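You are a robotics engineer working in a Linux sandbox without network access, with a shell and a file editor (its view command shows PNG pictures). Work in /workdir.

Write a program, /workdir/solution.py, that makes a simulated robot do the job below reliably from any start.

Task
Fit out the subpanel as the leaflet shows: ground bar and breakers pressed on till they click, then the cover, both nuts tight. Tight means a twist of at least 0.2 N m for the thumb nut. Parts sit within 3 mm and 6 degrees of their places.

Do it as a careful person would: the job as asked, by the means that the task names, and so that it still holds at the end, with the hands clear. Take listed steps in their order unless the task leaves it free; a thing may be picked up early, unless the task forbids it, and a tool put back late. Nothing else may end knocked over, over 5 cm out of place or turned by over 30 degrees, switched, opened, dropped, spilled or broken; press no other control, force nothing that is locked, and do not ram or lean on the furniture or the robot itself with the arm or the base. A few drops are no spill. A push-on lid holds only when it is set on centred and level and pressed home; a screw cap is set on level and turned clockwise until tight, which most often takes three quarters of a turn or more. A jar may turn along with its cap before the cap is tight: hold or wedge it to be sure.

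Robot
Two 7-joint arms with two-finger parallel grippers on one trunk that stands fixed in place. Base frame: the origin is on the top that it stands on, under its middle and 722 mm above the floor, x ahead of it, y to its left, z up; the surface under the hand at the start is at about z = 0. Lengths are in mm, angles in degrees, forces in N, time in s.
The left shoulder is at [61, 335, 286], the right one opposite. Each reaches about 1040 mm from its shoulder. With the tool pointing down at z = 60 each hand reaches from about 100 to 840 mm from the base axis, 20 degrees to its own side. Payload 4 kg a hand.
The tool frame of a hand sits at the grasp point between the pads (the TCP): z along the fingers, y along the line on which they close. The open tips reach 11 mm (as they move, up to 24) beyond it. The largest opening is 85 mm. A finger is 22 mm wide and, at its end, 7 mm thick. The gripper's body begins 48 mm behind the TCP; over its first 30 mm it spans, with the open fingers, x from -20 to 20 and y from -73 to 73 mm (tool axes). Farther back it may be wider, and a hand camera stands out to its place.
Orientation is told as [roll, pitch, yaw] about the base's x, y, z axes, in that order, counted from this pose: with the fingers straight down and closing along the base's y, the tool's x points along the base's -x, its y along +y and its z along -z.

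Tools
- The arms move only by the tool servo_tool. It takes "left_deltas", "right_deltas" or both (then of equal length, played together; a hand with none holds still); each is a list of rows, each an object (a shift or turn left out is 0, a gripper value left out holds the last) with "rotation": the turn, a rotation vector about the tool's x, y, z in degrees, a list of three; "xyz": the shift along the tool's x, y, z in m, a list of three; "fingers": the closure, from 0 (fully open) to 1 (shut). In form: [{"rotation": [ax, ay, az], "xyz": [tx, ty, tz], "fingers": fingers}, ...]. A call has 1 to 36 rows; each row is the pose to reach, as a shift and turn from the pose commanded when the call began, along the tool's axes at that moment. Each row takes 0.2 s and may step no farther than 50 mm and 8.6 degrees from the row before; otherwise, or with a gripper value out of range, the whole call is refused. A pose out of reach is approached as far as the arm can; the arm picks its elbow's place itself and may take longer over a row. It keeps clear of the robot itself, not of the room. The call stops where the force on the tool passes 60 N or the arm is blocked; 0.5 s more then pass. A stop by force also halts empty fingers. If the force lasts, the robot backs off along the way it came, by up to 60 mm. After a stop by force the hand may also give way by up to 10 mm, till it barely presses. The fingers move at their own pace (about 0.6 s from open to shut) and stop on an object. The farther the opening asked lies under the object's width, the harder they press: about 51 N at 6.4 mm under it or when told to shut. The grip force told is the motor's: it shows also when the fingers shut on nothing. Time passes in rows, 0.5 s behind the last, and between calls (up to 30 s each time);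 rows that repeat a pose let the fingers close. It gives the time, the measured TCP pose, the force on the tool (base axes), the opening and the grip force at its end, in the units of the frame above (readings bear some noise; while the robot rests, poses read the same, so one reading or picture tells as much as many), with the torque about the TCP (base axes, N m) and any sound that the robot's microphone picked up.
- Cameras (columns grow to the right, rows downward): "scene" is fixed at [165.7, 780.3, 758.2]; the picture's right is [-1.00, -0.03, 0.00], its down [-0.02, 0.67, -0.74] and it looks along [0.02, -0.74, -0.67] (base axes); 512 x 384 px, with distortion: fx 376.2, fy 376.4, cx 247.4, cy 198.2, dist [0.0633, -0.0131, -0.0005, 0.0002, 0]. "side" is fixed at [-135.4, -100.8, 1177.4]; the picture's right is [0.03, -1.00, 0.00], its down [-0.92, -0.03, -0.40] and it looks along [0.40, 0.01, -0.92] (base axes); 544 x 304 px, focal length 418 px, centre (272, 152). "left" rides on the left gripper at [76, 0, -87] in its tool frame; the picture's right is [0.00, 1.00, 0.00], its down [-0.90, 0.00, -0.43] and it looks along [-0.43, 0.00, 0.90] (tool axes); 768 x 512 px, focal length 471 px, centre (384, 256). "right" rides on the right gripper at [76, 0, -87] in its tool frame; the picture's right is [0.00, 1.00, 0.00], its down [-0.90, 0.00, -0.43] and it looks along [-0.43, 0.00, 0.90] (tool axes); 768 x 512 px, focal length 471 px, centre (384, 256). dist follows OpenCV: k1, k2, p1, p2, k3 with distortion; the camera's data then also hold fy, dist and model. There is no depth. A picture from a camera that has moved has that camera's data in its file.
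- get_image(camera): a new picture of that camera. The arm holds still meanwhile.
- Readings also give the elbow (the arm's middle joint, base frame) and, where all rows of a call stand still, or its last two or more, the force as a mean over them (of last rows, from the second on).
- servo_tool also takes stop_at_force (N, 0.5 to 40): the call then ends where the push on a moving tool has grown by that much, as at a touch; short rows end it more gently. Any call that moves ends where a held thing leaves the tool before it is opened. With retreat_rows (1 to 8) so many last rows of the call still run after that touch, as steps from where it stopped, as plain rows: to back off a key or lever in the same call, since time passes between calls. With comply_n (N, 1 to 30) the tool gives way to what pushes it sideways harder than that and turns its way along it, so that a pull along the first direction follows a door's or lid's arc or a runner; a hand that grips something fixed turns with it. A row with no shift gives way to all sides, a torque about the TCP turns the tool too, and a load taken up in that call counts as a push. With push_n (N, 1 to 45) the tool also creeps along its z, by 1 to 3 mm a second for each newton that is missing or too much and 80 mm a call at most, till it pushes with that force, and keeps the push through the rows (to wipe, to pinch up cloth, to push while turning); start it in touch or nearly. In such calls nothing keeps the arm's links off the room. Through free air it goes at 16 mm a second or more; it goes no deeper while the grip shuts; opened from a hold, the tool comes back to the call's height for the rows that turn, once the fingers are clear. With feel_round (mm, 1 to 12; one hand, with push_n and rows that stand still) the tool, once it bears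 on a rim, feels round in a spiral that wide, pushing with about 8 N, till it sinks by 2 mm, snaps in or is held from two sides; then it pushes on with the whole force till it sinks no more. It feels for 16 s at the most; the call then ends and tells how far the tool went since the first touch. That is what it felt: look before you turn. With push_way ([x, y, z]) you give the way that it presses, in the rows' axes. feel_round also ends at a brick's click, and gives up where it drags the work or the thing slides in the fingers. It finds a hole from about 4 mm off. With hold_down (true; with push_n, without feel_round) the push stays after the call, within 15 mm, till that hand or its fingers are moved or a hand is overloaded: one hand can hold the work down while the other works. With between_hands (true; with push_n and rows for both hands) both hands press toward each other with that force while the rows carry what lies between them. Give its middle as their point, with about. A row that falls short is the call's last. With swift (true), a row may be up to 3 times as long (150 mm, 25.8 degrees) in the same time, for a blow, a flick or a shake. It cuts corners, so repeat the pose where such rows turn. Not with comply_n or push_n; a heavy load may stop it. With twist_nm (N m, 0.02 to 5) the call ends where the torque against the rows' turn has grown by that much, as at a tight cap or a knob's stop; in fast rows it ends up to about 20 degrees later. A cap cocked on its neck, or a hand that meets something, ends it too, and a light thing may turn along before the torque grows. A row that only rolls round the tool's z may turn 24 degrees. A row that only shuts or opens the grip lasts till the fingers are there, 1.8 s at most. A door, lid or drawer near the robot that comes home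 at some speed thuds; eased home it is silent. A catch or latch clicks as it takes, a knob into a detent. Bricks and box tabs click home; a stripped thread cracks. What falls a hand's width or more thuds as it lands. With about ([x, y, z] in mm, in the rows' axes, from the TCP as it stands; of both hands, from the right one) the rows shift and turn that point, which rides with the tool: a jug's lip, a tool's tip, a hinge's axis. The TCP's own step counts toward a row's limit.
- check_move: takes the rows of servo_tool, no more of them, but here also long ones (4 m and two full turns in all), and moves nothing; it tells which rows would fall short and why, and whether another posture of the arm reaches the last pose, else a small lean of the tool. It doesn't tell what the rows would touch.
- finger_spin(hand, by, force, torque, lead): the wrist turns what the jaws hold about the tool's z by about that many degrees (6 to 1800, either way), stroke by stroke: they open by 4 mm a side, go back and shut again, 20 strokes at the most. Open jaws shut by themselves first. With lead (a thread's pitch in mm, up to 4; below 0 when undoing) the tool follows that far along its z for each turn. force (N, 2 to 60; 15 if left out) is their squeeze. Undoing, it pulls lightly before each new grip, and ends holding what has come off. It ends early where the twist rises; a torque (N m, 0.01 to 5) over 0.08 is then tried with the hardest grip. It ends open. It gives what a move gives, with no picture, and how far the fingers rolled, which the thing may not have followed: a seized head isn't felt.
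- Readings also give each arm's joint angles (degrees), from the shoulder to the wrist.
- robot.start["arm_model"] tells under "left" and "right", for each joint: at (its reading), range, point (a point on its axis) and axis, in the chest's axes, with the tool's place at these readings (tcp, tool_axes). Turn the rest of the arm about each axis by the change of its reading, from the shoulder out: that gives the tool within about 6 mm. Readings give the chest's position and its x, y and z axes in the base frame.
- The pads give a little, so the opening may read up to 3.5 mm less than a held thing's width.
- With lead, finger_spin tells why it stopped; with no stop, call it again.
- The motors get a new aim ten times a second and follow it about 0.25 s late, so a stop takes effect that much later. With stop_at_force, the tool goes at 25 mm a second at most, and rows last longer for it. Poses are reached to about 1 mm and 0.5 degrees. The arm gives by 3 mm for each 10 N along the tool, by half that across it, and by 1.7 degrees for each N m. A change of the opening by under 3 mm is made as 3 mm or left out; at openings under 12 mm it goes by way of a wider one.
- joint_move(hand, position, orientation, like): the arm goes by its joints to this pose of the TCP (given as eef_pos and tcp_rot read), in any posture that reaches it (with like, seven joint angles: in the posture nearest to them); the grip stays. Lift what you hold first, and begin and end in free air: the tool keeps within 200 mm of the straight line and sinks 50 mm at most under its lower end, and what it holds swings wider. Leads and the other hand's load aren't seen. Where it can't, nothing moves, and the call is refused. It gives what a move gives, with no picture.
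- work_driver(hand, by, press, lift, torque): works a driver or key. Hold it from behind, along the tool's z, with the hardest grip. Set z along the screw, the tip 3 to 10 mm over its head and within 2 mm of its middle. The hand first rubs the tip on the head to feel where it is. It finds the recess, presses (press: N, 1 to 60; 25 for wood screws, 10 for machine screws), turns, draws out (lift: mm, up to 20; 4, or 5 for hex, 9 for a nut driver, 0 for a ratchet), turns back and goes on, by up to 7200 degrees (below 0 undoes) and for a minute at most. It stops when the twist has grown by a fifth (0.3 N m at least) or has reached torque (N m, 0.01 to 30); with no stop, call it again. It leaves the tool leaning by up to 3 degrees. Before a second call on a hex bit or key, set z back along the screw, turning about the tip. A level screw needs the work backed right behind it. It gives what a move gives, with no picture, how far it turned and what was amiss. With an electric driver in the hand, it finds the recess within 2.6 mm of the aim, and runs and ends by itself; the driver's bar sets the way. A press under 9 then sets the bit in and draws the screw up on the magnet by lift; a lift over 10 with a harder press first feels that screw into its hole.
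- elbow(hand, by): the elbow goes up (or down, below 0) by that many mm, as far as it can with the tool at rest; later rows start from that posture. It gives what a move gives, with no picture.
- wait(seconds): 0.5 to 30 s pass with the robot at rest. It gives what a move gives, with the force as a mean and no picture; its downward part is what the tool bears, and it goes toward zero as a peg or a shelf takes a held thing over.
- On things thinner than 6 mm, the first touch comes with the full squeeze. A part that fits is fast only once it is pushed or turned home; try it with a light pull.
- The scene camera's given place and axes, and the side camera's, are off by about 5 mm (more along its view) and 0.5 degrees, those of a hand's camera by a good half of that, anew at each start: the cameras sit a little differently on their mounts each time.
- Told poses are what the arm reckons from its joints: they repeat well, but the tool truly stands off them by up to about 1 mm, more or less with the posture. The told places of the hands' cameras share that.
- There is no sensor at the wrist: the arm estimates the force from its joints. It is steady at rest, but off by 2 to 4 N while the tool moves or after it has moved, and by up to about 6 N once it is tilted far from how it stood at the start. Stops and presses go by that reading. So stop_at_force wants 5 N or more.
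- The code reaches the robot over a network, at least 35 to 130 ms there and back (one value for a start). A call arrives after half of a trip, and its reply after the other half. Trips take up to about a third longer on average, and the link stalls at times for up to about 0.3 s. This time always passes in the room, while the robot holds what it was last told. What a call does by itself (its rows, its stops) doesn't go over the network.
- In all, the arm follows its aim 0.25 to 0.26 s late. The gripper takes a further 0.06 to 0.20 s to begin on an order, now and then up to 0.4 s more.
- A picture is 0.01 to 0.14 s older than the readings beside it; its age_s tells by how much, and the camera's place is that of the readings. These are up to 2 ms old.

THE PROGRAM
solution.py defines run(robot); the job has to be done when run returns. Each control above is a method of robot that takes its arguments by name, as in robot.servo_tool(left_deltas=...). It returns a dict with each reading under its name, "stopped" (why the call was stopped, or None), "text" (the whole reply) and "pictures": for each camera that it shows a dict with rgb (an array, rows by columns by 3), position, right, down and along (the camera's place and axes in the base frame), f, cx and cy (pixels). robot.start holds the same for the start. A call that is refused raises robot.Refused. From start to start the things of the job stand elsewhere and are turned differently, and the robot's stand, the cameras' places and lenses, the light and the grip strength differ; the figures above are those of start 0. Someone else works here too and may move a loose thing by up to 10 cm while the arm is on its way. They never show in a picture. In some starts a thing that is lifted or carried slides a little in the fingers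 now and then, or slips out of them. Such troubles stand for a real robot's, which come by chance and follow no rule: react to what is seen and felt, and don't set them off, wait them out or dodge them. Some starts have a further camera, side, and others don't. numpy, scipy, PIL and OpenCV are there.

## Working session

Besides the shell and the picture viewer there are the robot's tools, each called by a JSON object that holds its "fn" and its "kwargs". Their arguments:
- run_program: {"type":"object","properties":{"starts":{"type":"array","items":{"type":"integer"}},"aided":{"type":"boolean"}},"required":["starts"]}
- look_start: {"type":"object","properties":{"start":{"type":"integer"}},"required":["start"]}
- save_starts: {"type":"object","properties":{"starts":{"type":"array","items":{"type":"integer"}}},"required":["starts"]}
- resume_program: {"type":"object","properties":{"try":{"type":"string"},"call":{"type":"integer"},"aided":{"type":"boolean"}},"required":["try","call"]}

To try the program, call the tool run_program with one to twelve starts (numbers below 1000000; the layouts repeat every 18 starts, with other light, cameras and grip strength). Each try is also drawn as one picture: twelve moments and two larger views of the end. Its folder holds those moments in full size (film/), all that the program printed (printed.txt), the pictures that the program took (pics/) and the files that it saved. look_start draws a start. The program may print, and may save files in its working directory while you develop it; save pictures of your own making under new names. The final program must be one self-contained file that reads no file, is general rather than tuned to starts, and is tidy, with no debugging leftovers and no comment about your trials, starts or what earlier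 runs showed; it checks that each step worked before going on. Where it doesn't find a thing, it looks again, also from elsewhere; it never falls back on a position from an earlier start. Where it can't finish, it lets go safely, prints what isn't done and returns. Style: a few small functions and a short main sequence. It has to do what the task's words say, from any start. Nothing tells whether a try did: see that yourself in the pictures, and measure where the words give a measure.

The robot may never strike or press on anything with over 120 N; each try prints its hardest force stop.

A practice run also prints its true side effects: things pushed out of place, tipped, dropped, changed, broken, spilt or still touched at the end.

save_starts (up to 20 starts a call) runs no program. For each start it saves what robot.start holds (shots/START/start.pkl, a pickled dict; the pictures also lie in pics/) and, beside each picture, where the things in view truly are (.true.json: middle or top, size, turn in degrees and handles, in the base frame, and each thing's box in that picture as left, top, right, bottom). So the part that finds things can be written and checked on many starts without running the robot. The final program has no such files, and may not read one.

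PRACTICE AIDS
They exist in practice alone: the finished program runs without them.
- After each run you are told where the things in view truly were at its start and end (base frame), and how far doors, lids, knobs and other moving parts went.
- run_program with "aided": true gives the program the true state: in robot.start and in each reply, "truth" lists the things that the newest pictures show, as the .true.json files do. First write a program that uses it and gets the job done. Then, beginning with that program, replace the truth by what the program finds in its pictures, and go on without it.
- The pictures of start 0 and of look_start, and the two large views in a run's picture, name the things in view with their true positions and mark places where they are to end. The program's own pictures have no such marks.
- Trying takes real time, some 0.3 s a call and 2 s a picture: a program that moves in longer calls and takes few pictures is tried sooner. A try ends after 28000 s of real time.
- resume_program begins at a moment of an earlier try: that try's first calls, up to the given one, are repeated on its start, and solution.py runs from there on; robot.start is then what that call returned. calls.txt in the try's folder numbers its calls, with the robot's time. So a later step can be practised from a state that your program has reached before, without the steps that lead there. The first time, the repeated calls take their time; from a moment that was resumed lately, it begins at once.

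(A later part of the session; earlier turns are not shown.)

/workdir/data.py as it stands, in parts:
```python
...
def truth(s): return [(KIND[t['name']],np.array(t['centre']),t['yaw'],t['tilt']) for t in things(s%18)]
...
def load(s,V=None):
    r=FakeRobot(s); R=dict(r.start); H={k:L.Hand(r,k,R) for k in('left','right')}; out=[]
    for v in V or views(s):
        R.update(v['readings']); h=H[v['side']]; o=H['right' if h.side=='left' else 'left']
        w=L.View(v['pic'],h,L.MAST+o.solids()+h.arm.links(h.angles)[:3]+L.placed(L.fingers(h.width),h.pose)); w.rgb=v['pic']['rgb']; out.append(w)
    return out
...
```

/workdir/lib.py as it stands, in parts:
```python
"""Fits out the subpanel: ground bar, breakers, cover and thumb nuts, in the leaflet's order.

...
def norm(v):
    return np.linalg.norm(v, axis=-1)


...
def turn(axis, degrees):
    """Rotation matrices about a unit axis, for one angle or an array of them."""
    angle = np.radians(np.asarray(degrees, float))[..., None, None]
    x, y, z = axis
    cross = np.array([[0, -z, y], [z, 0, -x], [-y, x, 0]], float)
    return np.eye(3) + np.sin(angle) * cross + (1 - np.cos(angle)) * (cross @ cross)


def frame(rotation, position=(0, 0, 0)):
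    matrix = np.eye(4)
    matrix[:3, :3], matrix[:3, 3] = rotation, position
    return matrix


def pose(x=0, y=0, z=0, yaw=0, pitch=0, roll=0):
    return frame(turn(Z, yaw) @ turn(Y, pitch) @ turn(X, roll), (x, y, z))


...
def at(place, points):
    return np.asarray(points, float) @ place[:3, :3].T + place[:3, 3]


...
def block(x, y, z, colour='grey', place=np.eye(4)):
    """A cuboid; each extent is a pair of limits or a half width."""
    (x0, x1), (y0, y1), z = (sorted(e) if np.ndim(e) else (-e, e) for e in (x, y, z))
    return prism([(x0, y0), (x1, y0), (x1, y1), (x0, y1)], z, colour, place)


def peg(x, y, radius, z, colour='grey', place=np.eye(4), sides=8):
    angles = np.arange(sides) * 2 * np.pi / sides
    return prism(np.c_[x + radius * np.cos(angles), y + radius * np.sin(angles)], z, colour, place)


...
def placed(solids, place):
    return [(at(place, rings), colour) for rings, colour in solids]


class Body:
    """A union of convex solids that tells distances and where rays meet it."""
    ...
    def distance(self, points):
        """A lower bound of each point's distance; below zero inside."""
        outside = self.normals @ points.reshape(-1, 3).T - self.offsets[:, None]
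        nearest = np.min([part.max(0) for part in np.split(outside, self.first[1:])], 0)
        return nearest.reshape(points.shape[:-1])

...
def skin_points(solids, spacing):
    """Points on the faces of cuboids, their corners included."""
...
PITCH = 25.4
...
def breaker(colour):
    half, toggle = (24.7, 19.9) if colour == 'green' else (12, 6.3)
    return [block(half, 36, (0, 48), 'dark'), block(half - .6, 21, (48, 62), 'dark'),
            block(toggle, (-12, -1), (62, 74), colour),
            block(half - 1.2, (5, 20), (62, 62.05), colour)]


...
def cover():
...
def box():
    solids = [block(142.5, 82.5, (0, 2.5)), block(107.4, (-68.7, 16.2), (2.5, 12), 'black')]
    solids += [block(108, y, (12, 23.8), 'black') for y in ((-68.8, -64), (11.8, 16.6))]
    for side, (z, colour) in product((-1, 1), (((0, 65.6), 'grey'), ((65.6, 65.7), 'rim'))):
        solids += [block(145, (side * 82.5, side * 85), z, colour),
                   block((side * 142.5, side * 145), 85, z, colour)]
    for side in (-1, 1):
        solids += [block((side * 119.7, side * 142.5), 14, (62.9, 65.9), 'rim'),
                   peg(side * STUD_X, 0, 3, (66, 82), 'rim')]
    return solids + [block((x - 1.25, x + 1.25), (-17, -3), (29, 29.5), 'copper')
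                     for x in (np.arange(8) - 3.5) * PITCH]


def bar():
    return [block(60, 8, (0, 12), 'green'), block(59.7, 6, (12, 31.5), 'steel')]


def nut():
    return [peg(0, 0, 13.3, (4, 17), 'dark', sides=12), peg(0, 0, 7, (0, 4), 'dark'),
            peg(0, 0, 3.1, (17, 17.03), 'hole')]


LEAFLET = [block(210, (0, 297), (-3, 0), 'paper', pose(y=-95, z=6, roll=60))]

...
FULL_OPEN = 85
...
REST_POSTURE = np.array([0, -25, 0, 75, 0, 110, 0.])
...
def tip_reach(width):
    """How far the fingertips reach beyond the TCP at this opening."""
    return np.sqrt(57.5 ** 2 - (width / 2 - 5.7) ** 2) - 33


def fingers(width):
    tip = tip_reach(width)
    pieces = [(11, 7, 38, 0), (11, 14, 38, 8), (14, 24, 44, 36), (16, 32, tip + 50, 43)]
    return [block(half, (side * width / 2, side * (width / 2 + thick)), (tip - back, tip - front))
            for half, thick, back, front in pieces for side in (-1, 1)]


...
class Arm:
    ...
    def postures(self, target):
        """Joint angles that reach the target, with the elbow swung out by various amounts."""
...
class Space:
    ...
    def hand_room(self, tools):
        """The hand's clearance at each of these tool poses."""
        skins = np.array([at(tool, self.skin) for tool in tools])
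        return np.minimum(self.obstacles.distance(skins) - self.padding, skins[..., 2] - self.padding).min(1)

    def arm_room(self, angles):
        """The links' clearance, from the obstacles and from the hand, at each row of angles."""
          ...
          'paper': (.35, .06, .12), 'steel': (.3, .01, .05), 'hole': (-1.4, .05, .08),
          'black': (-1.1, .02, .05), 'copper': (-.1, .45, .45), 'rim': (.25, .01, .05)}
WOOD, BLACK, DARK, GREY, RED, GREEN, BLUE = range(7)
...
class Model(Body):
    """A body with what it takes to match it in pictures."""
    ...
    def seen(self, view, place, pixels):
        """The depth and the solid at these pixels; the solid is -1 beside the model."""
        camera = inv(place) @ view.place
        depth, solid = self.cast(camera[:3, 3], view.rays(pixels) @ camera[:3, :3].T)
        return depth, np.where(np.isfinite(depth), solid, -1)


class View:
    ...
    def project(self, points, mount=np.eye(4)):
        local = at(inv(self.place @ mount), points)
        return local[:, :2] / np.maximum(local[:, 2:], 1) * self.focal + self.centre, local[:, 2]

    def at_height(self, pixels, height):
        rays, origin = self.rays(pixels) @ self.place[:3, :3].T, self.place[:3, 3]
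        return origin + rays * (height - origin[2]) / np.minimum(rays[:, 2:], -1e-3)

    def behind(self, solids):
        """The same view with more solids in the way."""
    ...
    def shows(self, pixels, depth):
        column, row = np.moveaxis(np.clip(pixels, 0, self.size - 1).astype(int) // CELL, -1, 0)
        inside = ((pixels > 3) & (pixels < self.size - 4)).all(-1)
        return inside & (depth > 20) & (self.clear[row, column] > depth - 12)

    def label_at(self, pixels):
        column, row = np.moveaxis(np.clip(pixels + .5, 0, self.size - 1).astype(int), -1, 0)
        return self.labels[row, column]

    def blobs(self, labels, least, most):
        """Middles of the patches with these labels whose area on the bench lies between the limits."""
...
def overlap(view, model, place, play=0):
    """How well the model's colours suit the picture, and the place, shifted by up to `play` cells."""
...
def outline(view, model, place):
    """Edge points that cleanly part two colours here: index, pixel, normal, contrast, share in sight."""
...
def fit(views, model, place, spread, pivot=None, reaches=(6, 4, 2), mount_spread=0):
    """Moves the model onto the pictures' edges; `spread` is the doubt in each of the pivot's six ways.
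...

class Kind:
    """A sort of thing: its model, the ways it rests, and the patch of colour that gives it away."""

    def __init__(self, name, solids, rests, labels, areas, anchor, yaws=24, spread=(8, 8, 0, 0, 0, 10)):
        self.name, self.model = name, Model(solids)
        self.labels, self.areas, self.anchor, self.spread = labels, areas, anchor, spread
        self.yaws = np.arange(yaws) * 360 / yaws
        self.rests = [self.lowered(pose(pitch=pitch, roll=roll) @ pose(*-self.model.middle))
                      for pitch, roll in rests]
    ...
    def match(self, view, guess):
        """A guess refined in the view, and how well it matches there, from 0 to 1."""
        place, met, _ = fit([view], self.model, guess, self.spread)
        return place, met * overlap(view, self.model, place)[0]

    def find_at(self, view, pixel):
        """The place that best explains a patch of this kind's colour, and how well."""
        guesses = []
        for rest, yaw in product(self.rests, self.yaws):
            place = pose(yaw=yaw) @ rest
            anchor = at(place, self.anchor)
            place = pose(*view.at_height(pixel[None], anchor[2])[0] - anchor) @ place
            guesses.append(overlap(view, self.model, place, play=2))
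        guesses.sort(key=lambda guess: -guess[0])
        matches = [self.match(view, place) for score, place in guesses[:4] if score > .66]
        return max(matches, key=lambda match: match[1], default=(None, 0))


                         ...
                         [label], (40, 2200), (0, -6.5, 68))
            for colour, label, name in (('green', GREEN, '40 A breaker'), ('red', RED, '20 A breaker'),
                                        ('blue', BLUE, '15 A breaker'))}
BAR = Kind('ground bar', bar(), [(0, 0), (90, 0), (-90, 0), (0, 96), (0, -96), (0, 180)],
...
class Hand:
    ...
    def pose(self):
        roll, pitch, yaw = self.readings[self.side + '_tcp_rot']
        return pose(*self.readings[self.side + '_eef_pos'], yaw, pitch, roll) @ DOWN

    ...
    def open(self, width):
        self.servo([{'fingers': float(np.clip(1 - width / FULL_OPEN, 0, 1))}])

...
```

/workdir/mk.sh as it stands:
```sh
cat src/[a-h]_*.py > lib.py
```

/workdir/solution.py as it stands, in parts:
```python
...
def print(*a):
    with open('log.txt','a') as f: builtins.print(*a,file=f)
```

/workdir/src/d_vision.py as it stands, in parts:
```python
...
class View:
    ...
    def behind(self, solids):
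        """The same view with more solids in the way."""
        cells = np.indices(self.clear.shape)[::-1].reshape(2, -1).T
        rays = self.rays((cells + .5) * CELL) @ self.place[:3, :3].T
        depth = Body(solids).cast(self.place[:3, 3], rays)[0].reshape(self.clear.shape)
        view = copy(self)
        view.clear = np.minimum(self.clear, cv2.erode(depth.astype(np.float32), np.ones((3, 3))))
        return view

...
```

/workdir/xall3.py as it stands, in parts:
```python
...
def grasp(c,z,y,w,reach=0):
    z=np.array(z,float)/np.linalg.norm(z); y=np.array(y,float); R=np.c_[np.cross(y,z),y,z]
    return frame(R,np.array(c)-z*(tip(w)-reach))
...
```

```bash
cd /workdir; python3 - <<'E'
p='src/d_vision.py'; s=open(p).read()
s=s[:s.index("class Kind:")].rstrip()+'\n'
s=s.replace(", 'copper': (-.1, .45, .45)","")
open(p,'w').write(s)
p='src/b_parts.py'; s=open(p).read()
s=s.replace('''    return solids + [block((x - 1.25, x + 1.25), (-17, -3), (29, 29.5), 'copper')
                     for x in (np.arange(8) - 3.5) * PITCH]
''','''    return solids
''')
s=s[:s.index("LEAFLET = ")]+'''LEAFLET_BOARD = pose(y=-96, z=6, roll=60)
LEAFLET = [block(215, (-5, 302), (-110, 4), 'paper', LEAFLET_BOARD)]
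'''
open(p,'w').write(s)
E
git init -q . 2>/dev/null; mv src/e_hand.py src/f_hand.py
cat > src/e_kinds.py <<'E'

# ---------------------------------------------------------------- finding and gripping each sort of thing

ALL_ROUND = range(-165, 181, 15)


class Grasp:
    """A way to hold a thing: the tool's pose in the thing's frame, and the width between the pads."""

    def __init__(self, tips, closing, way, width, lean):
        self.tool = frame(np.c_[np.cross(closing, way), closing, way], tips - tip_reach(width) * way)
        self.width, self.lean = width, lean
        self.opening = min(width + 16, FULL_OPEN)


def grasps(solids, centre, room, closing, width, leans=ALL_ROUND):
    """Grasps through a centre, as deep as the palm and the room for the fingertips around it allow."""
    corners = np.vstack([rings.reshape(-1, 3) for rings, _ in solids]) - centre
    found = []
    for lean, sign in product(leans, (1, -1)):
        way = turn(closing, lean) @ (Y if closing[2] else -Z)
        ahead = np.abs(way) > .1
        spare = np.subtract(room, 11 * np.abs(np.cross(closing, way)))[ahead] / np.abs(way[ahead])
        depth = min(*spare, 52 + (corners @ way).min(), 12)
        found.append(Grasp(centre + depth * way, sign * closing, way, width, abs(lean)))
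    return found


class Kind:
    """A sort of thing: its shape, the ways it rests, and the patch of colour that gives it away."""

    def __init__(self, name, solids, rests, labels, areas, anchor, hull=None, yaws=24,
                 spread=(8, 8, 0, 0, 0, 10)):
        self.name, self.model, self.hull = name, Model(solids), hull or solids[:3]
        self.labels, self.areas, self.anchor, self.spread = labels, areas, anchor, spread
        self.yaws = np.arange(yaws) * 360 / yaws
        self.radius = norm(self.model.corners - self.model.middle).max()
        self.rests = [self.raised(pose(pitch=pitch, roll=roll) @ pose(*-self.model.middle), 0)
                      for pitch, roll in rests]
        self.fitting, self.carrying = [], []

    def raised(self, place, height):
        """The place shifted so that the thing's lowest point is at this height."""
        return pose(z=height - at(place, self.model.corners)[:, 2].min()) @ place

    def match(self, view, guess):
        """A guess refined in the view, and how well it matches there, from 0 to 1."""
        place, met, _ = fit([view], self.model, guess, self.spread, reaches=(10, 5, 2))
        return place, met * overlap(view, self.model, place)[0]

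    def find_at(self, view, pixel):
        """The place that best explains a patch of this kind's colour, and how well."""
        guesses = []
        for rest, yaw in product(self.rests, self.yaws):
            place = pose(yaw=yaw) @ rest
            anchor = at(place, self.anchor)
            place = pose(*view.at_height(pixel[None], anchor[2])[0] - anchor) @ place
            guesses.append(overlap(view, self.model, place, play=2))
        guesses.sort(key=lambda guess: -guess[0])
        guesses = [overlap(view, self.model, place, play=3) for _, place in guesses[:5]]
        matches = [self.match(view, place) for score, place in guesses if score > .68]
        return max(matches, key=lambda match: match[1], default=(None, 0))


def breaker_kind(name, colour, label):
    solids = breaker(colour)
    kind = Kind(name, solids, [(0, 0), (90, 0), (-90, 0), (0, 90), (0, -90)], [label], (40, 2200), (0, -6.5, 68))
    half = kind.model.high[0]
    kind.fitting = grasps(solids, (0, 0, 56), (99, 99, 7), Y, 42, (0, 8, -8))
    for closing, width in ((Y, 72), (X, 2 * half)):
        kind.carrying += grasps(solids, (0, 0, 26), (half - 3, 33, 23), closing, width)
    return kind


def bar_kind():
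    solids = bar()
    kind = Kind('ground bar', solids, [(0, 0), (90, 0), (-90, 0), (0, 96), (0, -96), (0, 180)],
                [GREEN], (100, 4500), (0, 0, 6))
    kind.fitting = grasps(solids, (0, 0, 27), (57, 99, 4), Y, 12, (0, 8, -8))
    kind.carrying = (grasps(solids, (0, 0, 22), (57, 99, 7), Y, 12)
                     + grasps(solids, (0, 0, 16), (57, 5, 99), Z, 32))
    return kind


def nut_kind():
    solids = nut()
    kind = Kind('thumb nut', solids, [(0, 0), (90, 0), (0, 180)], [BLACK, DARK], (350, 1400), (0, 0, 10), yaws=4)
    for closing in turn(Z, range(0, 180, 30)) @ Y:
        kind.fitting += grasps(solids, (0, 0, 10.5), (99, 99, 5.5), closing, 26, (0, 5, -5, 10, -10))
        kind.carrying += grasps(solids, (0, 0, 10.5), (10, 10, 7.5), closing, 26)
    return kind


def cover_kind():
    solids = cover()
    kind = Kind('cover', solids, [(0, 0)], [GREEN, RED, BLUE], (1500, 6000), (0, 36.5, -10),
                [block(145, 85, (0, 2)), solids[-1]], 72, (8, 8, 8, 4, 4, 4))
    kind.fitting = grasps(solids[-1:], (0, 12.5, 15), (99, 99, 10), Y, 12, (0, 15, -15))
    for closing, width in ((Y, 12), (X, 59)):
        kind.carrying += grasps(solids[-1:], (0, 12.5, 15), (99, 99, 10), closing, width, range(-50, 51, 10))
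    return kind


BREAKERS = {'green': breaker_kind('40 A breaker', 'green', GREEN),
            'red': breaker_kind('20 A breaker', 'red', RED),
            'blue': breaker_kind('15 A breaker', 'blue', BLUE)}
BAR, NUT, COVER = bar_kind(), nut_kind(), cover_kind()
BOX = Kind('box', box(), [(0, 0)], [BLACK], (7000, 35000), (0, -26, 15), [block(145, 85, (0, 66))], 60)


def find_leaflet(views, box_place):
    """The leaflet's place behind the box: where its board hides the bench and its surround does not."""
    xs, ys = np.linspace(-195, 195, 7), np.linspace(15, 280, 6)
    board = at(LEAFLET_BOARD, [(x, y, 0) for x, y in product(xs, ys)])
    surround = np.vstack([at(LEAFLET_BOARD, [(x, y, 0) for x, y in product((-250, -225, 225, 250), ys[:4])]),
                          list(product(xs, (-110, -130), [0]))])
    points, woody = np.vstack([board, surround]), np.arange(len(board) + len(surround)) >= len(board)
    best, dice = np.array([0, 370, 0.]), np.random.default_rng(0)
    for scale in (1, .4, .15, .06):
        tries = best + dice.normal(0, scale * np.array([150, 80, 10]), (1200, 3))
        places = [box_place @ pose(x, y, 0, yaw) for x, y, yaw in tries]
        spread, votes = np.vstack([at(place, points) for place in places]), 0
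        for view in views:
            pixels, depth = view.project(spread)
            agrees = (view.label_at(pixels) == WOOD) == np.tile(woody, len(tries))
            votes = votes + np.where(agrees, 1, -2) * view.shows(pixels, depth)
        winner = votes.reshape(len(tries), -1).sum(1).argmax()
        best = tries[winner]
    return places[winner]
E
sh mk.sh; cat > t6.py <<'E'
import os; os.environ['OMP_NUM_THREADS']=os.environ['OPENBLAS_NUM_THREADS']='1'
from data import *
from lib import *
import time,sys
for s in map(int,sys.argv[1:]):
    V=load(s); t0=time.time()
    B=[(*BOX.find_at(v,px),v) for v in V for px in v.blobs(BOX.labels,*BOX.areas)]; B=[(P,q,outline(v,BOX.model,P)[4]) for P,q,v in B if q>.3]; B.sort(key=lambda b:-b[1])
    P=B[0][0]; t1=time.time(); Lf=find_leaflet([v.behind(placed(BOX.hull,P)) for v in V],P); t=[t for t in truth(s) if t[0]=='leaflet'][0]
    print(s,*[f'{P[0,3]:.0f},{P[1,3]:.0f} q{q:.2f} s{g:.2f};' for P,q,g in B[:3]],'leaflet err',(Lf[:2,3]-t[1][:2]).round(),round(np.degrees(np.arctan2(Lf[1,0],Lf[0,0]))-t[2],1),f'{t1-t0:.1f} {time.time()-t1:.1f}',flush=True)
E
(python3 t6.py 0 1 2 3 4 5 6 7 8 & python3 t6.py 9 10 11 12 13 14 15 16 17; wait) | sort -n
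```

```text
0 304,-180 q0.86 s0.89; 297,-181 q0.71 s0.44; 297,-158 q0.31 s0.49; leaflet err [ 2. 10.] 1.1 2.1 0.7
1 302,-177 q0.90 s0.89; 298,-177 q0.74 s0.44; 299,-177 q0.64 s0.46; leaflet err [2. 1.] 0.2 2.1 0.7
2 250,-134 q0.72 s0.59; 251,-134 q0.68 s0.47; 253,-128 q0.68 s0.96; leaflet err [-2.  5.] -0.9 2.1 0.6
3 302,-281 q0.72 s0.50; 301,-274 q0.64 s0.23; leaflet err [-7. 16.] -0.0 0.8 0.5
4 301,-78 q0.70 s1.00; 298,-79 q0.63 s0.69; 303,-78 q0.56 s0.62; leaflet err [ 1. -7.] -0.1 1.9 0.7
5 301,-182 q0.90 s0.89; 302,-181 q0.75 s0.43; 301,-180 q0.74 s0.46; leaflet err [-6.  7.] -1.4 1.9 0.6
6 299,127 q0.77 s0.55; 297,126 q0.75 s0.54; 298,125 q0.68 s0.96; leaflet err [ 2. -3.] 3.2 2.1 0.6
7 303,17 q0.65 s0.78; 301,12 q0.56 s0.57; leaflet err [ 4. -4.] -2.4 1.0 0.8
8 585,-2 q0.76 s0.71; 587,-1 q0.72 s0.93; 584,4 q0.59 s0.71; leaflet err [-9. -3.] -0.7 2.9 0.8
9 297,-81 q0.90 s1.00; 295,-78 q0.83 s0.70; 295,-80 q0.81 s0.61; leaflet err [-5. -8.] -1.7 2.1 0.7
10 338,-196 q0.72 s0.44; 338,-201 q0.48 s1.00; leaflet err [-10.   6.] -0.5 1.6 0.7
11 302,-277 q0.83 s0.68; 301,-281 q0.74 s0.50; 294,-278 q0.67 s0.22; leaflet err [-4. 13.] -2.4 2.0 0.7
12 297,-78 q0.74 s0.69; 297,-78 q0.70 s0.62; 297,-81 q0.54 s1.00; leaflet err [ 1. -9.] 1.3 1.5 0.5
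13 302,-78 q0.91 s1.00; 301,-79 q0.79 s0.69; leaflet err [2. 4.] -2.6 1.0 0.7
14 623,-51 q0.75 s0.84; 625,-51 q0.73 s0.44; 634,-46 q0.62 s0.74; leaflet err [-17.   7.] -2.1 2.6 0.6
15 297,223 q0.71 s0.45; 300,195 q0.32 s0.41; leaflet err [-4.  6.] -1.3 1.0 0.6
16 302,-31 q0.88 s0.93; 296,-33 q0.61 s0.57; leaflet err [ 4. -9.] -2.9 1.3 0.8
17 631,-48 q0.80 s1.00; 632,-49 q0.75 s0.73; 633,-49 q0.68 s0.55; leaflet err [-11.  -2.] -1.5 2.1 0.8
```

```bash
cd /workdir; python3 - <<'E'
p='/workdir/src/d_vision.py'; s=open(p).read()
s=s.replace('''        """The same view with more solids in the way."""
''','''        """The same view with more solids in the way."""
        if not solids:
            return self
''')
open(p,'w').write(s)
E
sh mk.sh; rm -f /tmp/sv*.pkl; python3 t7.py 0 1 2 3 4 5 6 7 8 >/tmp/o1 & python3 t7.py 9 10 11 12 13 14 15 16 17 > /tmp/o2; wait; cat /tmp/o1 /tmp/o2
```

```text
Traceback (most recent call last):
  File "/workdir/t7.py", line 23, in <module>
    for s in map(int,sys.argv[1:]): surveyed(s); sys.stdout.flush()
                                    ~~~~~~~~^^^
  File "/workdir/t7.py", line 16, in surveyed
    b.survey(); print(s,'survey',round(time.time()-t),'missing',[k.name for k in b.missing()],len(b.loose))
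    ~~~~~~~~^^
  File "/workdir/lib.py", line 969, in survey
    self.rest = [peg(*thing.middle[:2], 250, 30) for thing in self.loose if thing.kind is COVER]
                 ~~~^^^^^^^^^^^^^^^^^^^^^^^^^^^^
  File "/workdir/lib.py", line 88, in peg
    return prism(np.c_[x + radius * np.cos(angles), y + radius * np.sin(angles)], z, colour, place)
  File "/workdir/lib.py", line 76, in prism
    rings = [[(x, y, z) for x, y in polygon] for z in heights]
                                                      ^^^^^^^
TypeError: 'int' object is not iterable
Traceback (most recent call last):
  File "/workdir/t7.py", line 23, in <module>
    for s in map(int,sys.argv[1:]): surveyed(s); sys.stdout.flush()
                                    ~~~~~~~~^^^
  File "/workdir/t7.py", line 16, in surveyed
    b.survey(); print(s,'survey',round(time.time()-t),'missing',[k.name for k in b.missing()],len(b.loose))
    ~~~~~~~~^^
  File "/workdir/lib.py", line 969, in survey
    self.rest = [peg(*thing.middle[:2], 250, 30) for thing in self.loose if thing.kind is COVER]
                 ~~~^^^^^^^^^^^^^^^^^^^^^^^^^^^^
  File "/workdir/lib.py", line 88, in peg
    return prism(np.c_[x + radius * np.cos(angles), y + radius * np.sin(angles)], z, colour, place)
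  File "/workdir/lib.py", line 76, in prism
    rings = [[(x, y, z) for x, y in polygon] for z in heights]
                                                      ^^^^^^^
TypeError: 'int' object is not iterable
```

```bash
cd /workdir; sed -i 's/peg(\*thing.middle\[:2\], 250, 30)/peg(*thing.middle[:2], 250, (0, 30))/' src/g_bench.py
sh mk.sh; rm -f /tmp/sv*.pkl; python3 t7.py 0 1 2 3 4 5 6 7 8 >/tmp/o1 & python3 t7.py 9 10 11 12 13 14 15 16 17 > /tmp/o2; wait; cat /tmp/o1 /tmp/o2
```

```text
0 survey 27 missing ['20 A breaker'] 10
    bar 0.68 4; green 0.79 3; red 0.73 5; blue 0.82 5; blue 0.69 5; nut 0.88 3; nut 0.87 5; blue 0.65 7; red 0.60 3; cover 0.81 5;
1 survey 30 missing [] 11
    bar 0.83 0; green 0.76 7; red 0.78 6; blue 0.75 5; nut 0.79 5; nut 0.69 7; red 0.75 7; blue 0.58 8; blue 0.85 8; red 0.71 3; cover 0.89 4;
2 survey 32 missing [] 11
    bar 0.88 5; red 0.59 3; blue 0.71 2; blue 0.67 4; blue 0.64 3; nut 0.82 3; red 0.69 2; green 0.71 2; red 0.75 4; nut 0.84 4; cover 0.74 3;
3 survey 29 missing [] 11
    red 0.77 4; red 0.71 4; blue 0.85 5; blue 0.87 4; nut 0.85 3; nut 0.86 2; red 0.86 2; green 0.80 3; blue 0.71 2; cover 0.79 5; bar 0.83 4;
4 survey 27 missing [] 11
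    bar 0.84 2; red 0.88 5; blue 0.60 7; blue 0.78 1; nut 0.86 4; nut 0.86 6; red 0.60 2; green 0.57 2; blue 0.55 2; cover 0.89 2; red 0.78 1;
5 survey 30 missing [] 11
    bar 0.72 2; green 0.64 2; red 0.75 1; red 0.75 1; red 0.68 2; blue 0.76 2; nut 0.86 2; nut 0.88 4; cover 0.79 2; blue 0.73 2; blue 0.71 3;
6 survey 31 missing [] 11
    red 0.85 5; blue 0.72 5; cover 0.83 6; nut 0.83 5; blue 0.79 9; red 0.86 8; blue 0.76 6; green 0.77 11; red 0.76 4; nut 0.88 6; bar 0.80 8;
7 survey 25 missing ['20 A breaker', 'cover'] 9
    red 0.86 8; blue 0.77 6; blue 0.77 5; blue 0.77 6; nut 0.78 6; green 0.64 6; nut 0.86 7; red 0.77 7; bar 0.68 7;
8 survey 27 missing [] 11
    bar 0.89 9; green 0.75 6; red 0.61 3; red 0.84 7; blue 0.57 4; nut 0.85 5; blue 0.80 10; cover 0.76 2; blue 0.70 4; nut 0.87 5; red 0.78 4;
9 survey 22 missing [] 11
    red 0.79 2; red 0.72 5; blue 0.77 3; nut 0.86 3; nut 0.84 4; green 0.80 5; blue 0.72 5; red 0.75 4; cover 0.80 3; bar 0.61 3; blue 0.74 4;
10 survey 22 missing [] 11
    red 0.79 2; blue 0.75 2; nut 0.84 7; green 0.68 2; nut 0.83 4; bar 0.82 5; red 0.65 1; cover 0.82 2; red 0.53 6; blue 0.78 2; blue 0.70 6;
11 survey 27 missing [] 11
    bar 0.89 4; red 0.67 4; red 0.65 5; nut 0.86 4; red 0.72 4; blue 0.69 4; nut 0.83 3; green 0.65 2; blue 0.64 5; blue 0.72 4; cover 0.80 4;
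12 survey 29 missing ['15 A breaker'] 10
    bar 0.78 3; green 0.57 2; red 0.64 3; nut 0.85 5; blue 0.65 4; red 0.69 5; red 0.61 4; blue 0.56 5; cover 0.78 4; nut 0.82 9;
13 survey 28 missing [] 11
    green 0.79 1; blue 0.75 2; blue 0.80 1; blue 0.73 3; nut 0.84 4; nut 0.87 4; bar 0.65 5; red 0.61 5; cover 0.87 1; red 0.74 4; red 0.79 3;
14 survey 29 missing ['cover'] 10
    blue 0.64 9; nut 0.87 6; nut 0.87 7; red 0.69 8; bar 0.90 5; blue 0.74 7; green 0.55 7; red 0.70 6; red 0.83 7; blue 0.70 7;
15 survey 31 missing [] 11
    bar 0.78 3; red 0.58 2; red 0.76 3; blue 0.79 2; blue 0.81 3; cover 0.71 0; green 0.83 3; red 0.81 3; blue 0.76 2; nut 0.78 4; nut 0.85 3;
16 survey 26 missing [] 11
    red 0.72 2; red 0.83 7; blue 0.71 9; blue 0.73 8; blue 0.79 9; nut 0.86 5; nut 0.86 10; green 0.71 8; bar 0.62 6; red 0.72 2; cover 0.82 1;
17 survey 30 missing [] 11
    red 0.78 4; red 0.77 3; blue 0.63 0; blue 0.70 5; nut 0.86 2; nut 0.88 2; cover 0.78 3; green 0.73 1; red 0.57 6; bar 0.76 3; blue 0.62 2;
```

```bash
cd /workdir; python3 - <<'E'
p='/workdir/src/g_bench.py'; s=open(p).read()
a=s.index("        self.ground = [thing.middle *"); b=s.index("    def calibrate")
s=s[:a]+"\n"+s[b:]
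s=s.replace("        self.box, self.floor = None, 290\n","        self.box = None\n")
s=s.replace("obstacles = self.obstacles() + self.other(hand).solids() + [block(3000, 3000, self.floor)]","floor = block(3000, 3000, 290 if self.box is None else 55)\n        obstacles = self.obstacles() + self.other(hand).solids() + [floor]")
s=s.replace('''if thing not in rivals] + [new]
''','''if thing not in rivals] + [new]
            if new.kind is not COVER:
                self.ground.append(new.middle * [1, 1, 0])
            elif not self.rest:
                self.rest = [peg(*new.middle[:2], 250, (0, 30))]
''')
open(p,'w').write(s)
E
sh mk.sh; cat > t8.py <<'E'
from t7 import *
def rest(P): i=np.abs(P[2,:3]).argmax(); return '+-'[int(P[2,i]<0)]+'xyz'[i]
for s in map(int,sys.argv[1:]):
    b=surveyed(s); t0=time.time(); out=[]; n=0
    if COVER in b.missing():
        t=[t for t in truth(s) if t[0]=='cover'][0]; b.admit(Thing(COVER,pose(*t[1][:2],12,t[2])))
    for h in b.hands: h.readings[h.side+'_joint angles']=REST_POSTURE
    for kind,seats in steps():
        seats=[b.box@P for P in seats]; line=kind.name[:4]+':'
        for _ in range(5):
            t=time.time(); Ps=[Planner(b,th,seats) for th in b.loose if th.kind is kind]; mv=None
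            for k in range(4):
                M=[(m,P) for P in Ps if (m:=P.next_move(k))]
                if M: mv,P=min(M,key=lambda m:m[0][0]); break
            if not mv: line+=' NONE' if Ps else ' absent'; break
            c,h,g,site,end=mv; ln=lambda S:int(np.degrees(np.arccos(min(1,-(S.place@g.tool)[2,2])))+.5)
            line+=f' {h.side[0]}{g.width:.0f}{rest(site.place)}{ln(site)}/{ln(end)}'+(f'[{time.time()-t:.0f}s]' if time.time()-t>5 else ''); n+=1
            if end.seat: b.loose.remove(P.thing); b.fixed.append(Thing(kind,end.place)); break
            P.thing.place=end.place
        out.append(line)
    print(s,f'{time.time()-t0:.0f}s {n} moves',' | '.join(out),flush=True)
E
timeout 550 python3 t8.py 0 2 8 10 >/tmp/o1 2>&1 & timeout 550 python3 t8.py 14 17 15 6 > /tmp/o2 2>&1; wait; cat /tmp/o1 /tmp/o2
```

```text
0 41s 17 moves grou: l32+y60/30 l12+x30/60 l12+z0/0 | 40 A: l72+x45/45 l42+z0/0 | 20 A: r72+x15/15[10s] l72+x45/45 r42+z0/0 | 20 A: NONE | 20 A: NONE | 15 A: l72+x45/45 l42+z0/0 | 15 A: l72+x45/45 l42+z0/0 | 15 A: l72+x45/45 l42+z0/0 | cove: r12+z0/0 | thum: l26+z0/0 | thum: l26+z0/0
2 60s 23 moves grou: r32+y30/60 l12+x45/45 r12+z0/0 | 40 A: l72+x15/15 l72+x45/45 r42+z0/0 | 20 A: l72+x45/45 l42+z0/0 | 20 A: l72+x15/15[18s] l72+x45/45 l42+z0/0 | 20 A: NONE | 15 A: l72+x45/45 l42+z0/0 | 15 A: r72+x15/15[6s] l72+x45/45 l42+z0/0 | 15 A: r72+x30/30 l72+x45/45 l42+z0/0 | cove: r12+z3/0 | thum: l26+z0/0 | thum: r26+z0/0 l26+z0/0
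8 50s 22 moves grou: r32+y45/45 r12-x45/45 l12+z0/0 | 40 A: r72+x45/45 r42+z0/0 | 20 A: r72+x45/45 r42+z0/0 | 20 A: r72+x45/45 r42+z0/0 | 20 A: l72+x45/45 l42+z0/0 | 15 A: r72+x0/0[9s] l72+x45/45 l42+z0/0 | 15 A: l72+x0/0[10s] r72+x30/60 l42+z0/0 | 15 A: NONE | cove: r12+z39/40 l12+z0/0 | thum: l26+z0/0 | thum: r26+z30/30 l26+z5/5
10 54s 23 moves grou: NONE | 40 A: r72+x45/45 l42+z0/0 | 20 A: r72+x0/0[5s] l72+x45/45 r42+z0/0 | 20 A: r72+x0/0[6s] l72+x45/45 r42+z0/0 | 20 A: r72+x0/0 r72+x30/60 r42+z0/0 | 15 A: r72+x45/45 r42+z0/0 | 15 A: r72+x15/15[16s] l72+x45/45 r42+z0/0 | 15 A: r72+x0/0[10s] l72+x45/45 r42+z0/0 | cove: r12+z4/0 | thum: l26+z0/0 | thum: l26+z5/5 r26+z0/0
14 52s 19 moves grou: r32+y30/60[6s] r12+x45/45 l12+z0/0 | 40 A: r72+x45/45 r42+z0/0 | 20 A: r72+x45/45 l42+z0/0 | 20 A: l72+x45/45 l42+z0/0 | 20 A: NONE | 15 A: l72+x30/60 r42+z0/0 | 15 A: r72+x0/0[12s] l72+x30/60 r42+z0/0 | 15 A: r72+x60/60[10s] l72+x30/60 r42+z8/8 | cove: NONE | thum: r26+z0/0 | thum: r26+z10/10
17 35s 22 moves grou: l32+y45/45 l12+x45/45 r12+z0/0 | 40 A: l72+x0/0 l72+x30/60 l42+z0/0 | 20 A: r72+x30/60 l42+z0/0 | 20 A: l72+x45/45 r42+z0/0 | 20 A: l72+x60/60 r72+x45/45 r42+z0/0 | 15 A: r72+x45/45 r42+z0/0 | 15 A: r72+x0/0[7s] l72+x45/45 r42+z0/0 | 15 A: NONE | cove: r59+z40/40 r12+z0/0 | thum: r26+z0/0 | thum: r26+z10/10
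15 26s 19 moves grou: l32+y45/45 l12-x45/45 l12+z0/0 | 40 A: NONE | 20 A: l72+x45/45 l42+z0/0 | 20 A: l72+x45/45[6s] l72+x45/45 l42+z0/0 | 20 A: NONE | 15 A: l72+x30/60 l42+z0/0 | 15 A: l72+x45/45 l42+z0/0 | 15 A: l72+x30/60 l42+z0/0 | cove: l12+z0/0 | thum: l26+z15/15 l26+z0/0 | thum: l26+z15/15 l26+z0/0
6 65s 24 moves grou: l32+y30/60[5s] l12+x45/45 l12+z0/0 | 40 A: l72+x0/0 l72+x45/45 l42+z0/0 | 20 A: l72+x45/45 l42+z0/0 | 20 A: l72+x45/45 l42+z0/0 | 20 A: l72+x45/45 l42+z0/0 | 15 A: l72+x30/60 l42+z0/0 | 15 A: l72+x0/0[19s] l72+x30/60 l42+z0/0 | 15 A: r72+x15/15[18s] l72+x45/45 l42+z0/0 | cove: l12+z3/0 | thum: r26+z0/0 | thum: r26+z10/10 l26+z0/0
```

```bash
cd /workdir; cat > t9.py <<'E'
from t7 import *
s=int(sys.argv[1]); b=surveyed(s)
for th in b.loose:
    P=Planner(b,th,[]); site=site_of(th); C=Counter()
    for h in b.hands:
        for g in site.grasps:
            sp,T=P.space(h,g.opening),site.tools(g); Q=h.arm.postures(T[0])
            if not len(Q): C[h.side[0],'ik']+=1; continue
            r=sp.hand_room(T)
            if r.min()<=0:
                i=r.argmin(); pts=at(T[i],sp.skin); d=[(Body([o]).distance(pts)-sp.padding).min() for o in sp.obstacles.solids]; k=np.argmin(d)
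                C[h.side[0],f'hand{i}:'+(f'{k}' if d[k]<=0 else 'table')]+=1; continue
            if sp.arm_room(Q).max()<=5: C[h.side[0],'arm']+=1; continue
            C[h.side[0],'ok' if P.option(h,site,g)[0]<np.inf else 'follow']+=1
    print(th.kind.name,th.middle.round(),' '.join(f'{k[0]}-{k[1]}={v}' for k,v in sorted(C.items())))
print(len(sp.obstacles.solids),[(i,o[0].reshape(-1,3).mean(0).round().tolist()) for i,o in enumerate(sp.obstacles.solids) if i<9])
E
python3 t9.py 0;python3 t9.py 15
```

```text
ground bar [520. 104.   8.] l-hand0:20=1 l-hand0:7=3 l-ik=2 l-ok=12 r-follow=2 r-hand0:7=5 r-ik=4 r-ok=7
40 A breaker [397. 349.  25.] l-arm=2 l-follow=1 l-hand0:table=1 l-ik=6 l-ok=8 r-ik=18
20 A breaker [138.  33.  12.] l-hand0:1=8 l-hand0:33=2 l-ik=8 r-arm=1 r-follow=2 r-hand0:1=6 r-hand0:16=3 r-ik=6
15 A breaker [458. -34.  12.] l-hand0:33=8 l-hand0:8=1 l-hand0:9=2 l-ok=7 r-follow=1 r-hand0:33=8 r-hand0:9=1 r-ik=2 r-ok=6
15 A breaker [138. 183.  12.] l-follow=1 l-hand0:25=2 l-hand0:table=1 l-ik=10 l-ok=4 r-hand0:25=2 r-hand0:34=4 r-hand2:34=2 r-ok=10
thumb nut [399. 243.   9.] l-arm=1 l-follow=5 l-hand0:10=10 l-hand0:11=2 l-hand0:12=2 l-hand0:25=8 l-hand0:28=1 l-hand0:8=3 l-hand0:9=1 l-hand0:table=1 l-ik=14 l-ok=120 r-follow=14 r-hand0:10=3 r-hand0:25=10 r-hand0:28=1 r-hand0:8=3 r-ik=38 r-ok=99
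thumb nut [535. 212.   9.] l-arm=7 l-follow=6 l-hand0:10=1 l-hand0:11=2 l-hand0:12=2 l-hand0:22=1 l-hand0:26=1 l-hand0:7=3 l-hand0:8=3 l-hand0:table=3 l-hand2:4=4 l-ik=12 l-ok=123 r-follow=33 r-hand0:22=3 r-hand0:26=1 r-hand0:7=3 r-hand0:8=3 r-hand0:table=1 r-ik=76 r-ok=48
15 A breaker [339. 149.  12.] l-arm=1 l-hand0:22=2 l-hand0:24=1 l-hand0:33=1 l-hand0:table=1 l-ok=12 r-arm=1 r-follow=2 r-hand0:33=1 r-hand0:table=1 r-ik=4 r-ok=9
20 A breaker [287. 374.  12.] l-hand0:10=8 l-hand2:5=6 l-ik=4 r-hand0:10=8 r-ik=10
cover [ 307. -483.   27.] l-hand0:34=2 l-ik=44 l-ok=4 r-arm=5 r-follow=2 r-hand2:3=3 r-ik=16 r-ok=24
40 [(0, [-0.0, -0.0, 40.0]), (1, [-15.0, 0.0, 99.0]), (2, [-130.0, 0.0, 650.0]), (3, [4.0, -1842.0, 0.0]), (4, [1867.0, 4.0, 0.0]), (5, [-4.0, 1762.0, 0.0]), (6, [-1651.0, -4.0, 0.0]), (7, [694.0, -186.0, 107.0]), (8, [511.0, 100.0, 9.0])]
ground bar [570. 466.   8.] l-hand0:14=3 l-hand2:4=3 l-ik=4 l-ok=8 r-hand0:14=2 r-ik=16
20 A breaker [447. 212.  12.] l-hand0:36=14 l-hand0:7=2 l-hand0:table=1 l-ok=1 r-hand0:36=8 r-hand0:7=2 r-hand0:table=1 r-ik=6 r-ok=1
20 A breaker [254. 451.  12.] l-follow=1 l-hand0:33=1 l-hand0:36=8 l-ik=8 r-ik=18
15 A breaker [452. 399.  12.] l-hand0:16=2 l-hand0:36=8 l-hand0:table=1 l-ok=7 r-hand0:36=6 r-ik=12
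15 A breaker [409. 487.  12.] l-arm=1 l-hand0:16=1 l-hand0:24=3 l-hand0:9=2 l-ok=11 r-ik=18
cover [247. -28.  26.] l-follow=2 l-hand0:1=3 l-hand0:37=1 l-ik=4 l-ok=40 r-hand0:1=3 r-hand0:37=4 r-ik=4 r-ok=39
40 A breaker [174. 693.  25.] l-follow=1 l-hand0:24=2 l-hand2:5=7 l-ok=8 r-ik=18
20 A breaker [281. 562.  12.] l-arm=1 l-hand0:14=1 l-hand0:15=2 l-hand0:24=2 l-hand0:26=1 l-ok=11 r-hand0:14=1 r-hand0:15=1 r-ik=16
15 A breaker [446. 652.  12.] l-arm=2 l-follow=2 l-hand0:table=4 l-ok=10 r-ik=18
thumb nut [ 62. 497.   9.] l-arm=3 l-follow=4 l-hand0:13=3 l-hand0:24=1 l-hand0:27=1 l-hand0:table=5 l-ik=120 l-ok=31 r-hand0:37=5 r-hand2:37=15 r-ik=148
thumb nut [112. 558.   9.] l-arm=1 l-follow=2 l-hand0:13=3 l-hand0:24=10 l-hand0:25=2 l-hand0:27=4 l-hand0:table=2 l-ik=87 l-ok=57 r-arm=2 r-hand0:13=1 r-hand2:37=9 r-ik=154 r-ok=2
42 [(0, [-0.0, -0.0, 40.0]), (1, [-15.0, 0.0, 99.0]), (2, [-130.0, 0.0, 650.0]), (3, [-3.0, -1740.0, 0.0]), (4, [1860.0, -3.0, 0.0]), (5, [3.0, 1921.0, 0.0]), (6, [-1650.0, 3.0, 0.0]), (7, [662.0, 133.0, 107.0]), (8, [565.0, 474.0, 9.0])]
```

```bash
cd /workdir; python3 - <<'E'
p='/workdir/src/e_kinds.py'; s=open(p).read()
s=s.replace('''    found = []
    for lean, sign''','''    body, pads, found = Body(solids), skin_points(fingers(width + 6)[:2], 4), []
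    for lean, sign''')
s=s.replace('''way, width, abs(lean)))
    return found
''','''way, width, abs(lean)))
    return [grasp for grasp in found if body.distance(at(grasp.tool, pads)).min() > 0]
''')
s=s.replace('''closing, width)
    return kind


def bar_kind''','''closing, width)
    for shoulder in (-35, 35):
        kind.carrying += grasps(solids, (0, shoulder, 24), (half - 3, 11, 99), Z, 48)
    return kind


def bar_kind''')
open(p,'w').write(s)
p='/workdir/src/g_bench.py'; s=open(p).read()
a=s.index("    def walls"); b=s.index("    def obstacles")
s=s[:a]+'''    def walls(self):
        """Bounds of the room taken to be free: near the robot, and round the things seen."""
        if self.box is None:
            sides = [(pose(yaw=yaw), 0) for yaw in range(0, 360, 45)]
        else:
            sides = [(frame(self.box[:3, :3]) @ pose(yaw=yaw), 140 if yaw == 90 else 300) for yaw in range(0, 360, 90)]
        spots = self.ground + [thing.middle for thing in self.loose + self.fixed]
        solids = []
        for place, margin in sides:
            free = np.vstack([NEAR_ROOM] + [spot + margin * place[:3, 0] for spot in spots]
                             + [rings[1].mean(0) + 140 * place[:3, 0] for rings, _ in self.leaflet])
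            solids.append(block(((free @ place[:3, 0]).max(), 3000), 3000, 3000, place=place))
        return solids

'''+s[b:]
open(p,'w').write(s)
E
sh mk.sh; python3 -c "
from lib import *
for k in [*BREAKERS.values(),BAR,NUT,COVER]: print(k.name,Counter(g.width for g in k.fitting),Counter(g.width for g in k.carrying))"
timeout 550 python3 t8.py 0 2 8 10 >/tmp/o1 2>&1 & timeout 550 python3 t8.py 14 17 15 6 > /tmp/o2 2>&1; wait; cat /tmp/o1 /tmp/o2
```

```text
40 A breaker Counter({42: 6}) Counter({48: 52, 72: 48, np.float64(49.4): 48})
20 A breaker Counter({42: 6}) Counter({48: 60, 72: 48, np.float64(24.0): 48})
15 A breaker Counter({42: 6}) Counter({48: 60, 72: 48, np.float64(24.0): 48})
ground bar Counter({12: 6}) Counter({12: 48, 32: 48})
thumb nut Counter({26: 60}) Counter({26: 288})
cover Counter({12: 6}) Counter({12: 22, 59: 22})
0 23s 19 moves grou: l32+y60/30 l12+x45/45 l12+z0/0 | 40 A: l72+x45/45 l42+z0/0 | 20 A: l72+x30/60 l42+z0/0 | 20 A: r48+x15/15 l72+x45/45 l42+z0/0 | 20 A: absent | 15 A: l72+x45/45 l42+z0/0 | 15 A: l72+x30/60 l42+z0/0 | 15 A: l72+x45/45 l42+z0/0 | cove: r12+z0/0 | thum: l26+z0/0 | thum: l26+z0/0
2 37s 24 moves grou: r32+y30/60 l12+x45/45 r12+z0/0 | 40 A: l72+x30/60 r42+z0/0 | 20 A: l72+x45/45 l42+z0/0 | 20 A: l72+x45/45 r42+z0/0 | 20 A: l48+x15/15 r72+x30/60 l42+z0/0 | 15 A: l72+x45/45 l42+z0/0 | 15 A: r48+x0/0 l72+x45/45 l42+z0/0 | 15 A: r72+x15/15 l72+x45/45 l42+z0/0 | cove: r12+z3/0 | thum: l26+z0/0 | thum: r26+z0/0 l26+z0/0
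8 48s 25 moves grou: r32+y45/45 r12-x45/45 l12+z0/0 | 40 A: r72+x45/45 r42+z0/0 | 20 A: r72+x45/45 r42+z0/0 | 20 A: r72+x45/45 r42+z0/0 | 20 A: l72+x45/45 l42+z0/0 | 15 A: r72+x0/0[9s] l72+x45/45 l42+z0/0 | 15 A: r48+x15/15[6s] l72+x30/60 l42+z0/0 | 15 A: l72+x0/0 r72+x30/60 r42+z0/0 | cove: r12+z39/40 l12+z0/0 | thum: l26+z0/0 | thum: r26+z30/30 l26+z5/5
10 67s 23 moves grou: NONE | 40 A: r72+x45/45 l42+z0/0 | 20 A: r72+x0/0[14s] r72+x30/60 r42+z0/0 | 20 A: r48+x15/15[6s] r72+x45/45 l42+z0/0 | 20 A: l72+x15/15 r72+x30/60 r42+z0/0 | 15 A: r72+x45/45 r42+z0/0 | 15 A: r72+x15/15[16s] l72+x45/45 r42+z0/0 | 15 A: r72+x0/0[13s] l72+x45/45 r42+z0/0 | cove: r12+z4/0 | thum: l26+z0/0 | thum: l26+z5/5 r26+z0/0
14 38s 22 moves grou: r32+y30/60[6s] r12+x45/45 l12+z0/0 | 40 A: r72+x45/45 r42+z0/0 | 20 A: r72+x45/45 l42+z0/0 | 20 A: r72+x45/45 l42+z0/0 | 20 A: l48+x15/15 l72+x45/45 r42+z0/0 | 15 A: l72+x30/60 r42+z0/0 | 15 A: l48+x0/0[7s] r72+x30/60 r42+z0/0 | 15 A: r72+x0/0 r72+x30/60 r42+z8/8 | cove: NONE | thum: r26+z0/0 | thum: r26+z10/10
17 26s 25 moves grou: l32+y45/45 l12+x45/45 r12+z0/0 | 40 A: l72+x0/0 l72+x30/60 l42+z0/0 | 20 A: r72+x30/60 l42+z0/0 | 20 A: l72+x45/45 r42+z0/0 | 20 A: r48+x15/15 l72+x30/60 r42+z0/0 | 15 A: r72+x45/45 r42+z0/0 | 15 A: l48+x0/0 l72+x45/45 r42+z0/0 | 15 A: r72+x0/0 r72+x30/60 r42+z8/8 | cove: r59+z40/40 r12+z0/0 | thum: r26+z0/0 | thum: r26+z10/10
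15 27s 22 moves grou: l32+y45/45 l12-x45/45 l12+z0/0 | 40 A: NONE | 20 A: l72+x45/45 l42+z0/0 | 20 A: l48+x15/15 l72+x45/45 l42+z0/0 | 20 A: l48+x15/15 l72+x45/45 l42+z0/0 | 15 A: l72+x30/60 l42+z0/0 | 15 A: l72+x45/45 l42+z0/0 | 15 A: l72+x45/45 l42+z0/0 | cove: l12+z0/0 | thum: l26+z15/15 l26+z0/0 | thum: l26+z15/15 l26+z0/0
6 60s 23 moves grou: l32+y30/60[5s] l12+x45/45 l12+z0/0 | 40 A: l72+x30/60 l42+z0/0 | 20 A: l72+x45/45 l42+z0/0 | 20 A: l72+x45/45 l42+z0/0 | 20 A: l72+x45/45 l42+z0/0 | 15 A: l72+x45/45 l42+z0/0 | 15 A: l72+x0/0[21s] l72+x30/60 l42+z0/0 | 15 A: l48+x30/30[15s] l72+x30/60 l42+z0/0 | cove: l12+z3/0 | thum: r26+z0/0 | thum: r26+z10/10 l26+z0/0
```

```bash
cd /workdir; cat > t9.py <<'E'
from t7 import *
s=int(sys.argv[1]); b=surveyed(s)
if COVER in b.missing():
    t=[t for t in truth(s) if t[0]=='cover'][0]; b.admit(Thing(COVER,pose(*t[1][:2],12,t[2])))
for th in b.loose:
    if not th.kind.name.startswith(sys.argv[2]): continue
    if th.kind is COVER: b.loose=[t for t in b.loose if t.kind in(NUT,COVER)]
    P=Planner(b,th,[]); site=site_of(th)
    print(th.kind.name,th.middle.round(),P.free_spots())
    for h in b.hands:
        out=[]
        for g in site.grasps:
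            sp,T=P.space(h,g.opening),site.tools(g); Q=h.arm.postures(T[0]); nm=f'{g.width:.0f}/{np.degrees(np.arccos(min(1,-T[0][2,2]))):.0f}{"^" if T[0][2,0]>0 else "v"}'
            if not len(Q): continue
            r=sp.hand_room(T)
            if r.min()<=0:
                i=r.argmin(); pts=at(T[i],sp.skin); d=[(Body([o]).distance(pts)-sp.padding).min() for o in sp.obstacles.solids]; k=np.argmin(d)
                out.append(f'{nm} h{i}{r.min():.0f}@'+(f'{sp.obstacles.solids[k][0].reshape(-1,3).mean(0).round().astype(int)}' if d[k]<=0 else 'table')); continue
            if sp.arm_room(Q).max()<=5: out.append(nm+' arm'); continue
            out.append(nm+(' OK' if P.option(h,site,g)[0]<np.inf else ' follow'))
        print(h.side,'; '.join(out))
E
python3 t9.py 10 gro; python3 t9.py 14 cov; python3 t9.py 15 40
```

```text
ground bar [318.  59.   8.] []
left 32/15^ OK; 32/15v OK; 32/60v h0-32@[431 -53  12]; 32/60^ h0-6@[431 -53  12]; 32/45v h0-11@[431 -53  12]; 32/45^ OK; 32/30v OK; 32/30^ OK; 32/15v OK; 32/15^ OK; 32/0v OK; 32/0^ OK
right 32/15^ OK; 32/15v OK; 32/30^ OK; 32/30v OK; 32/45^ OK; 32/45v h0-11@[173 124  12]; 32/60^ h0-17@[186  96  12]; 32/60v h0-32@[186  96  12]; 32/60v h0-32@[431 -53  12]; 32/60^ h0-6@[431 -53  12]; 32/45v h0-11@[431 -53  12]; 32/45^ OK; 32/30v OK; 32/30^ OK; 32/15v OK; 32/15^ OK; 32/0v OK; 32/0^ OK
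cover [ 882. -202.   24.] []
left 
right 59/30^ OK; 59/30v OK; 59/40^ OK; 59/40v OK; 59/50^ OK; 59/50v OK
40 A breaker [174. 693.  25.] [array([150., 675.]), array([250., 675.])]
left 72/60v h0-23@[278 575  12]; 72/60^ OK; 72/45v h0-6@[278 575  12]; 72/45^ OK; 72/30v OK; 72/30^ OK; 72/15v OK; 72/15^ OK; 72/0v OK; 72/0v OK; 72/15^ OK; 72/15v OK; 72/30^ OK; 72/30v OK; 72/45^ follow; 72/45v follow; 72/60^ arm; 72/60v h0-29@table; 48/60v h0-24@table; 48/60^ follow; 48/45v OK; 48/45^ OK; 48/30v OK; 48/30^ OK; 48/15v OK; 48/15^ OK; 48/0v OK; 48/0^ OK; 48/0v OK; 48/0^ OK; 48/15^ OK; 48/15v OK; 48/30^ OK; 48/30v OK; 48/45^ OK; 48/45v OK; 48/60^ OK; 48/60v h0-24@table
right 
```

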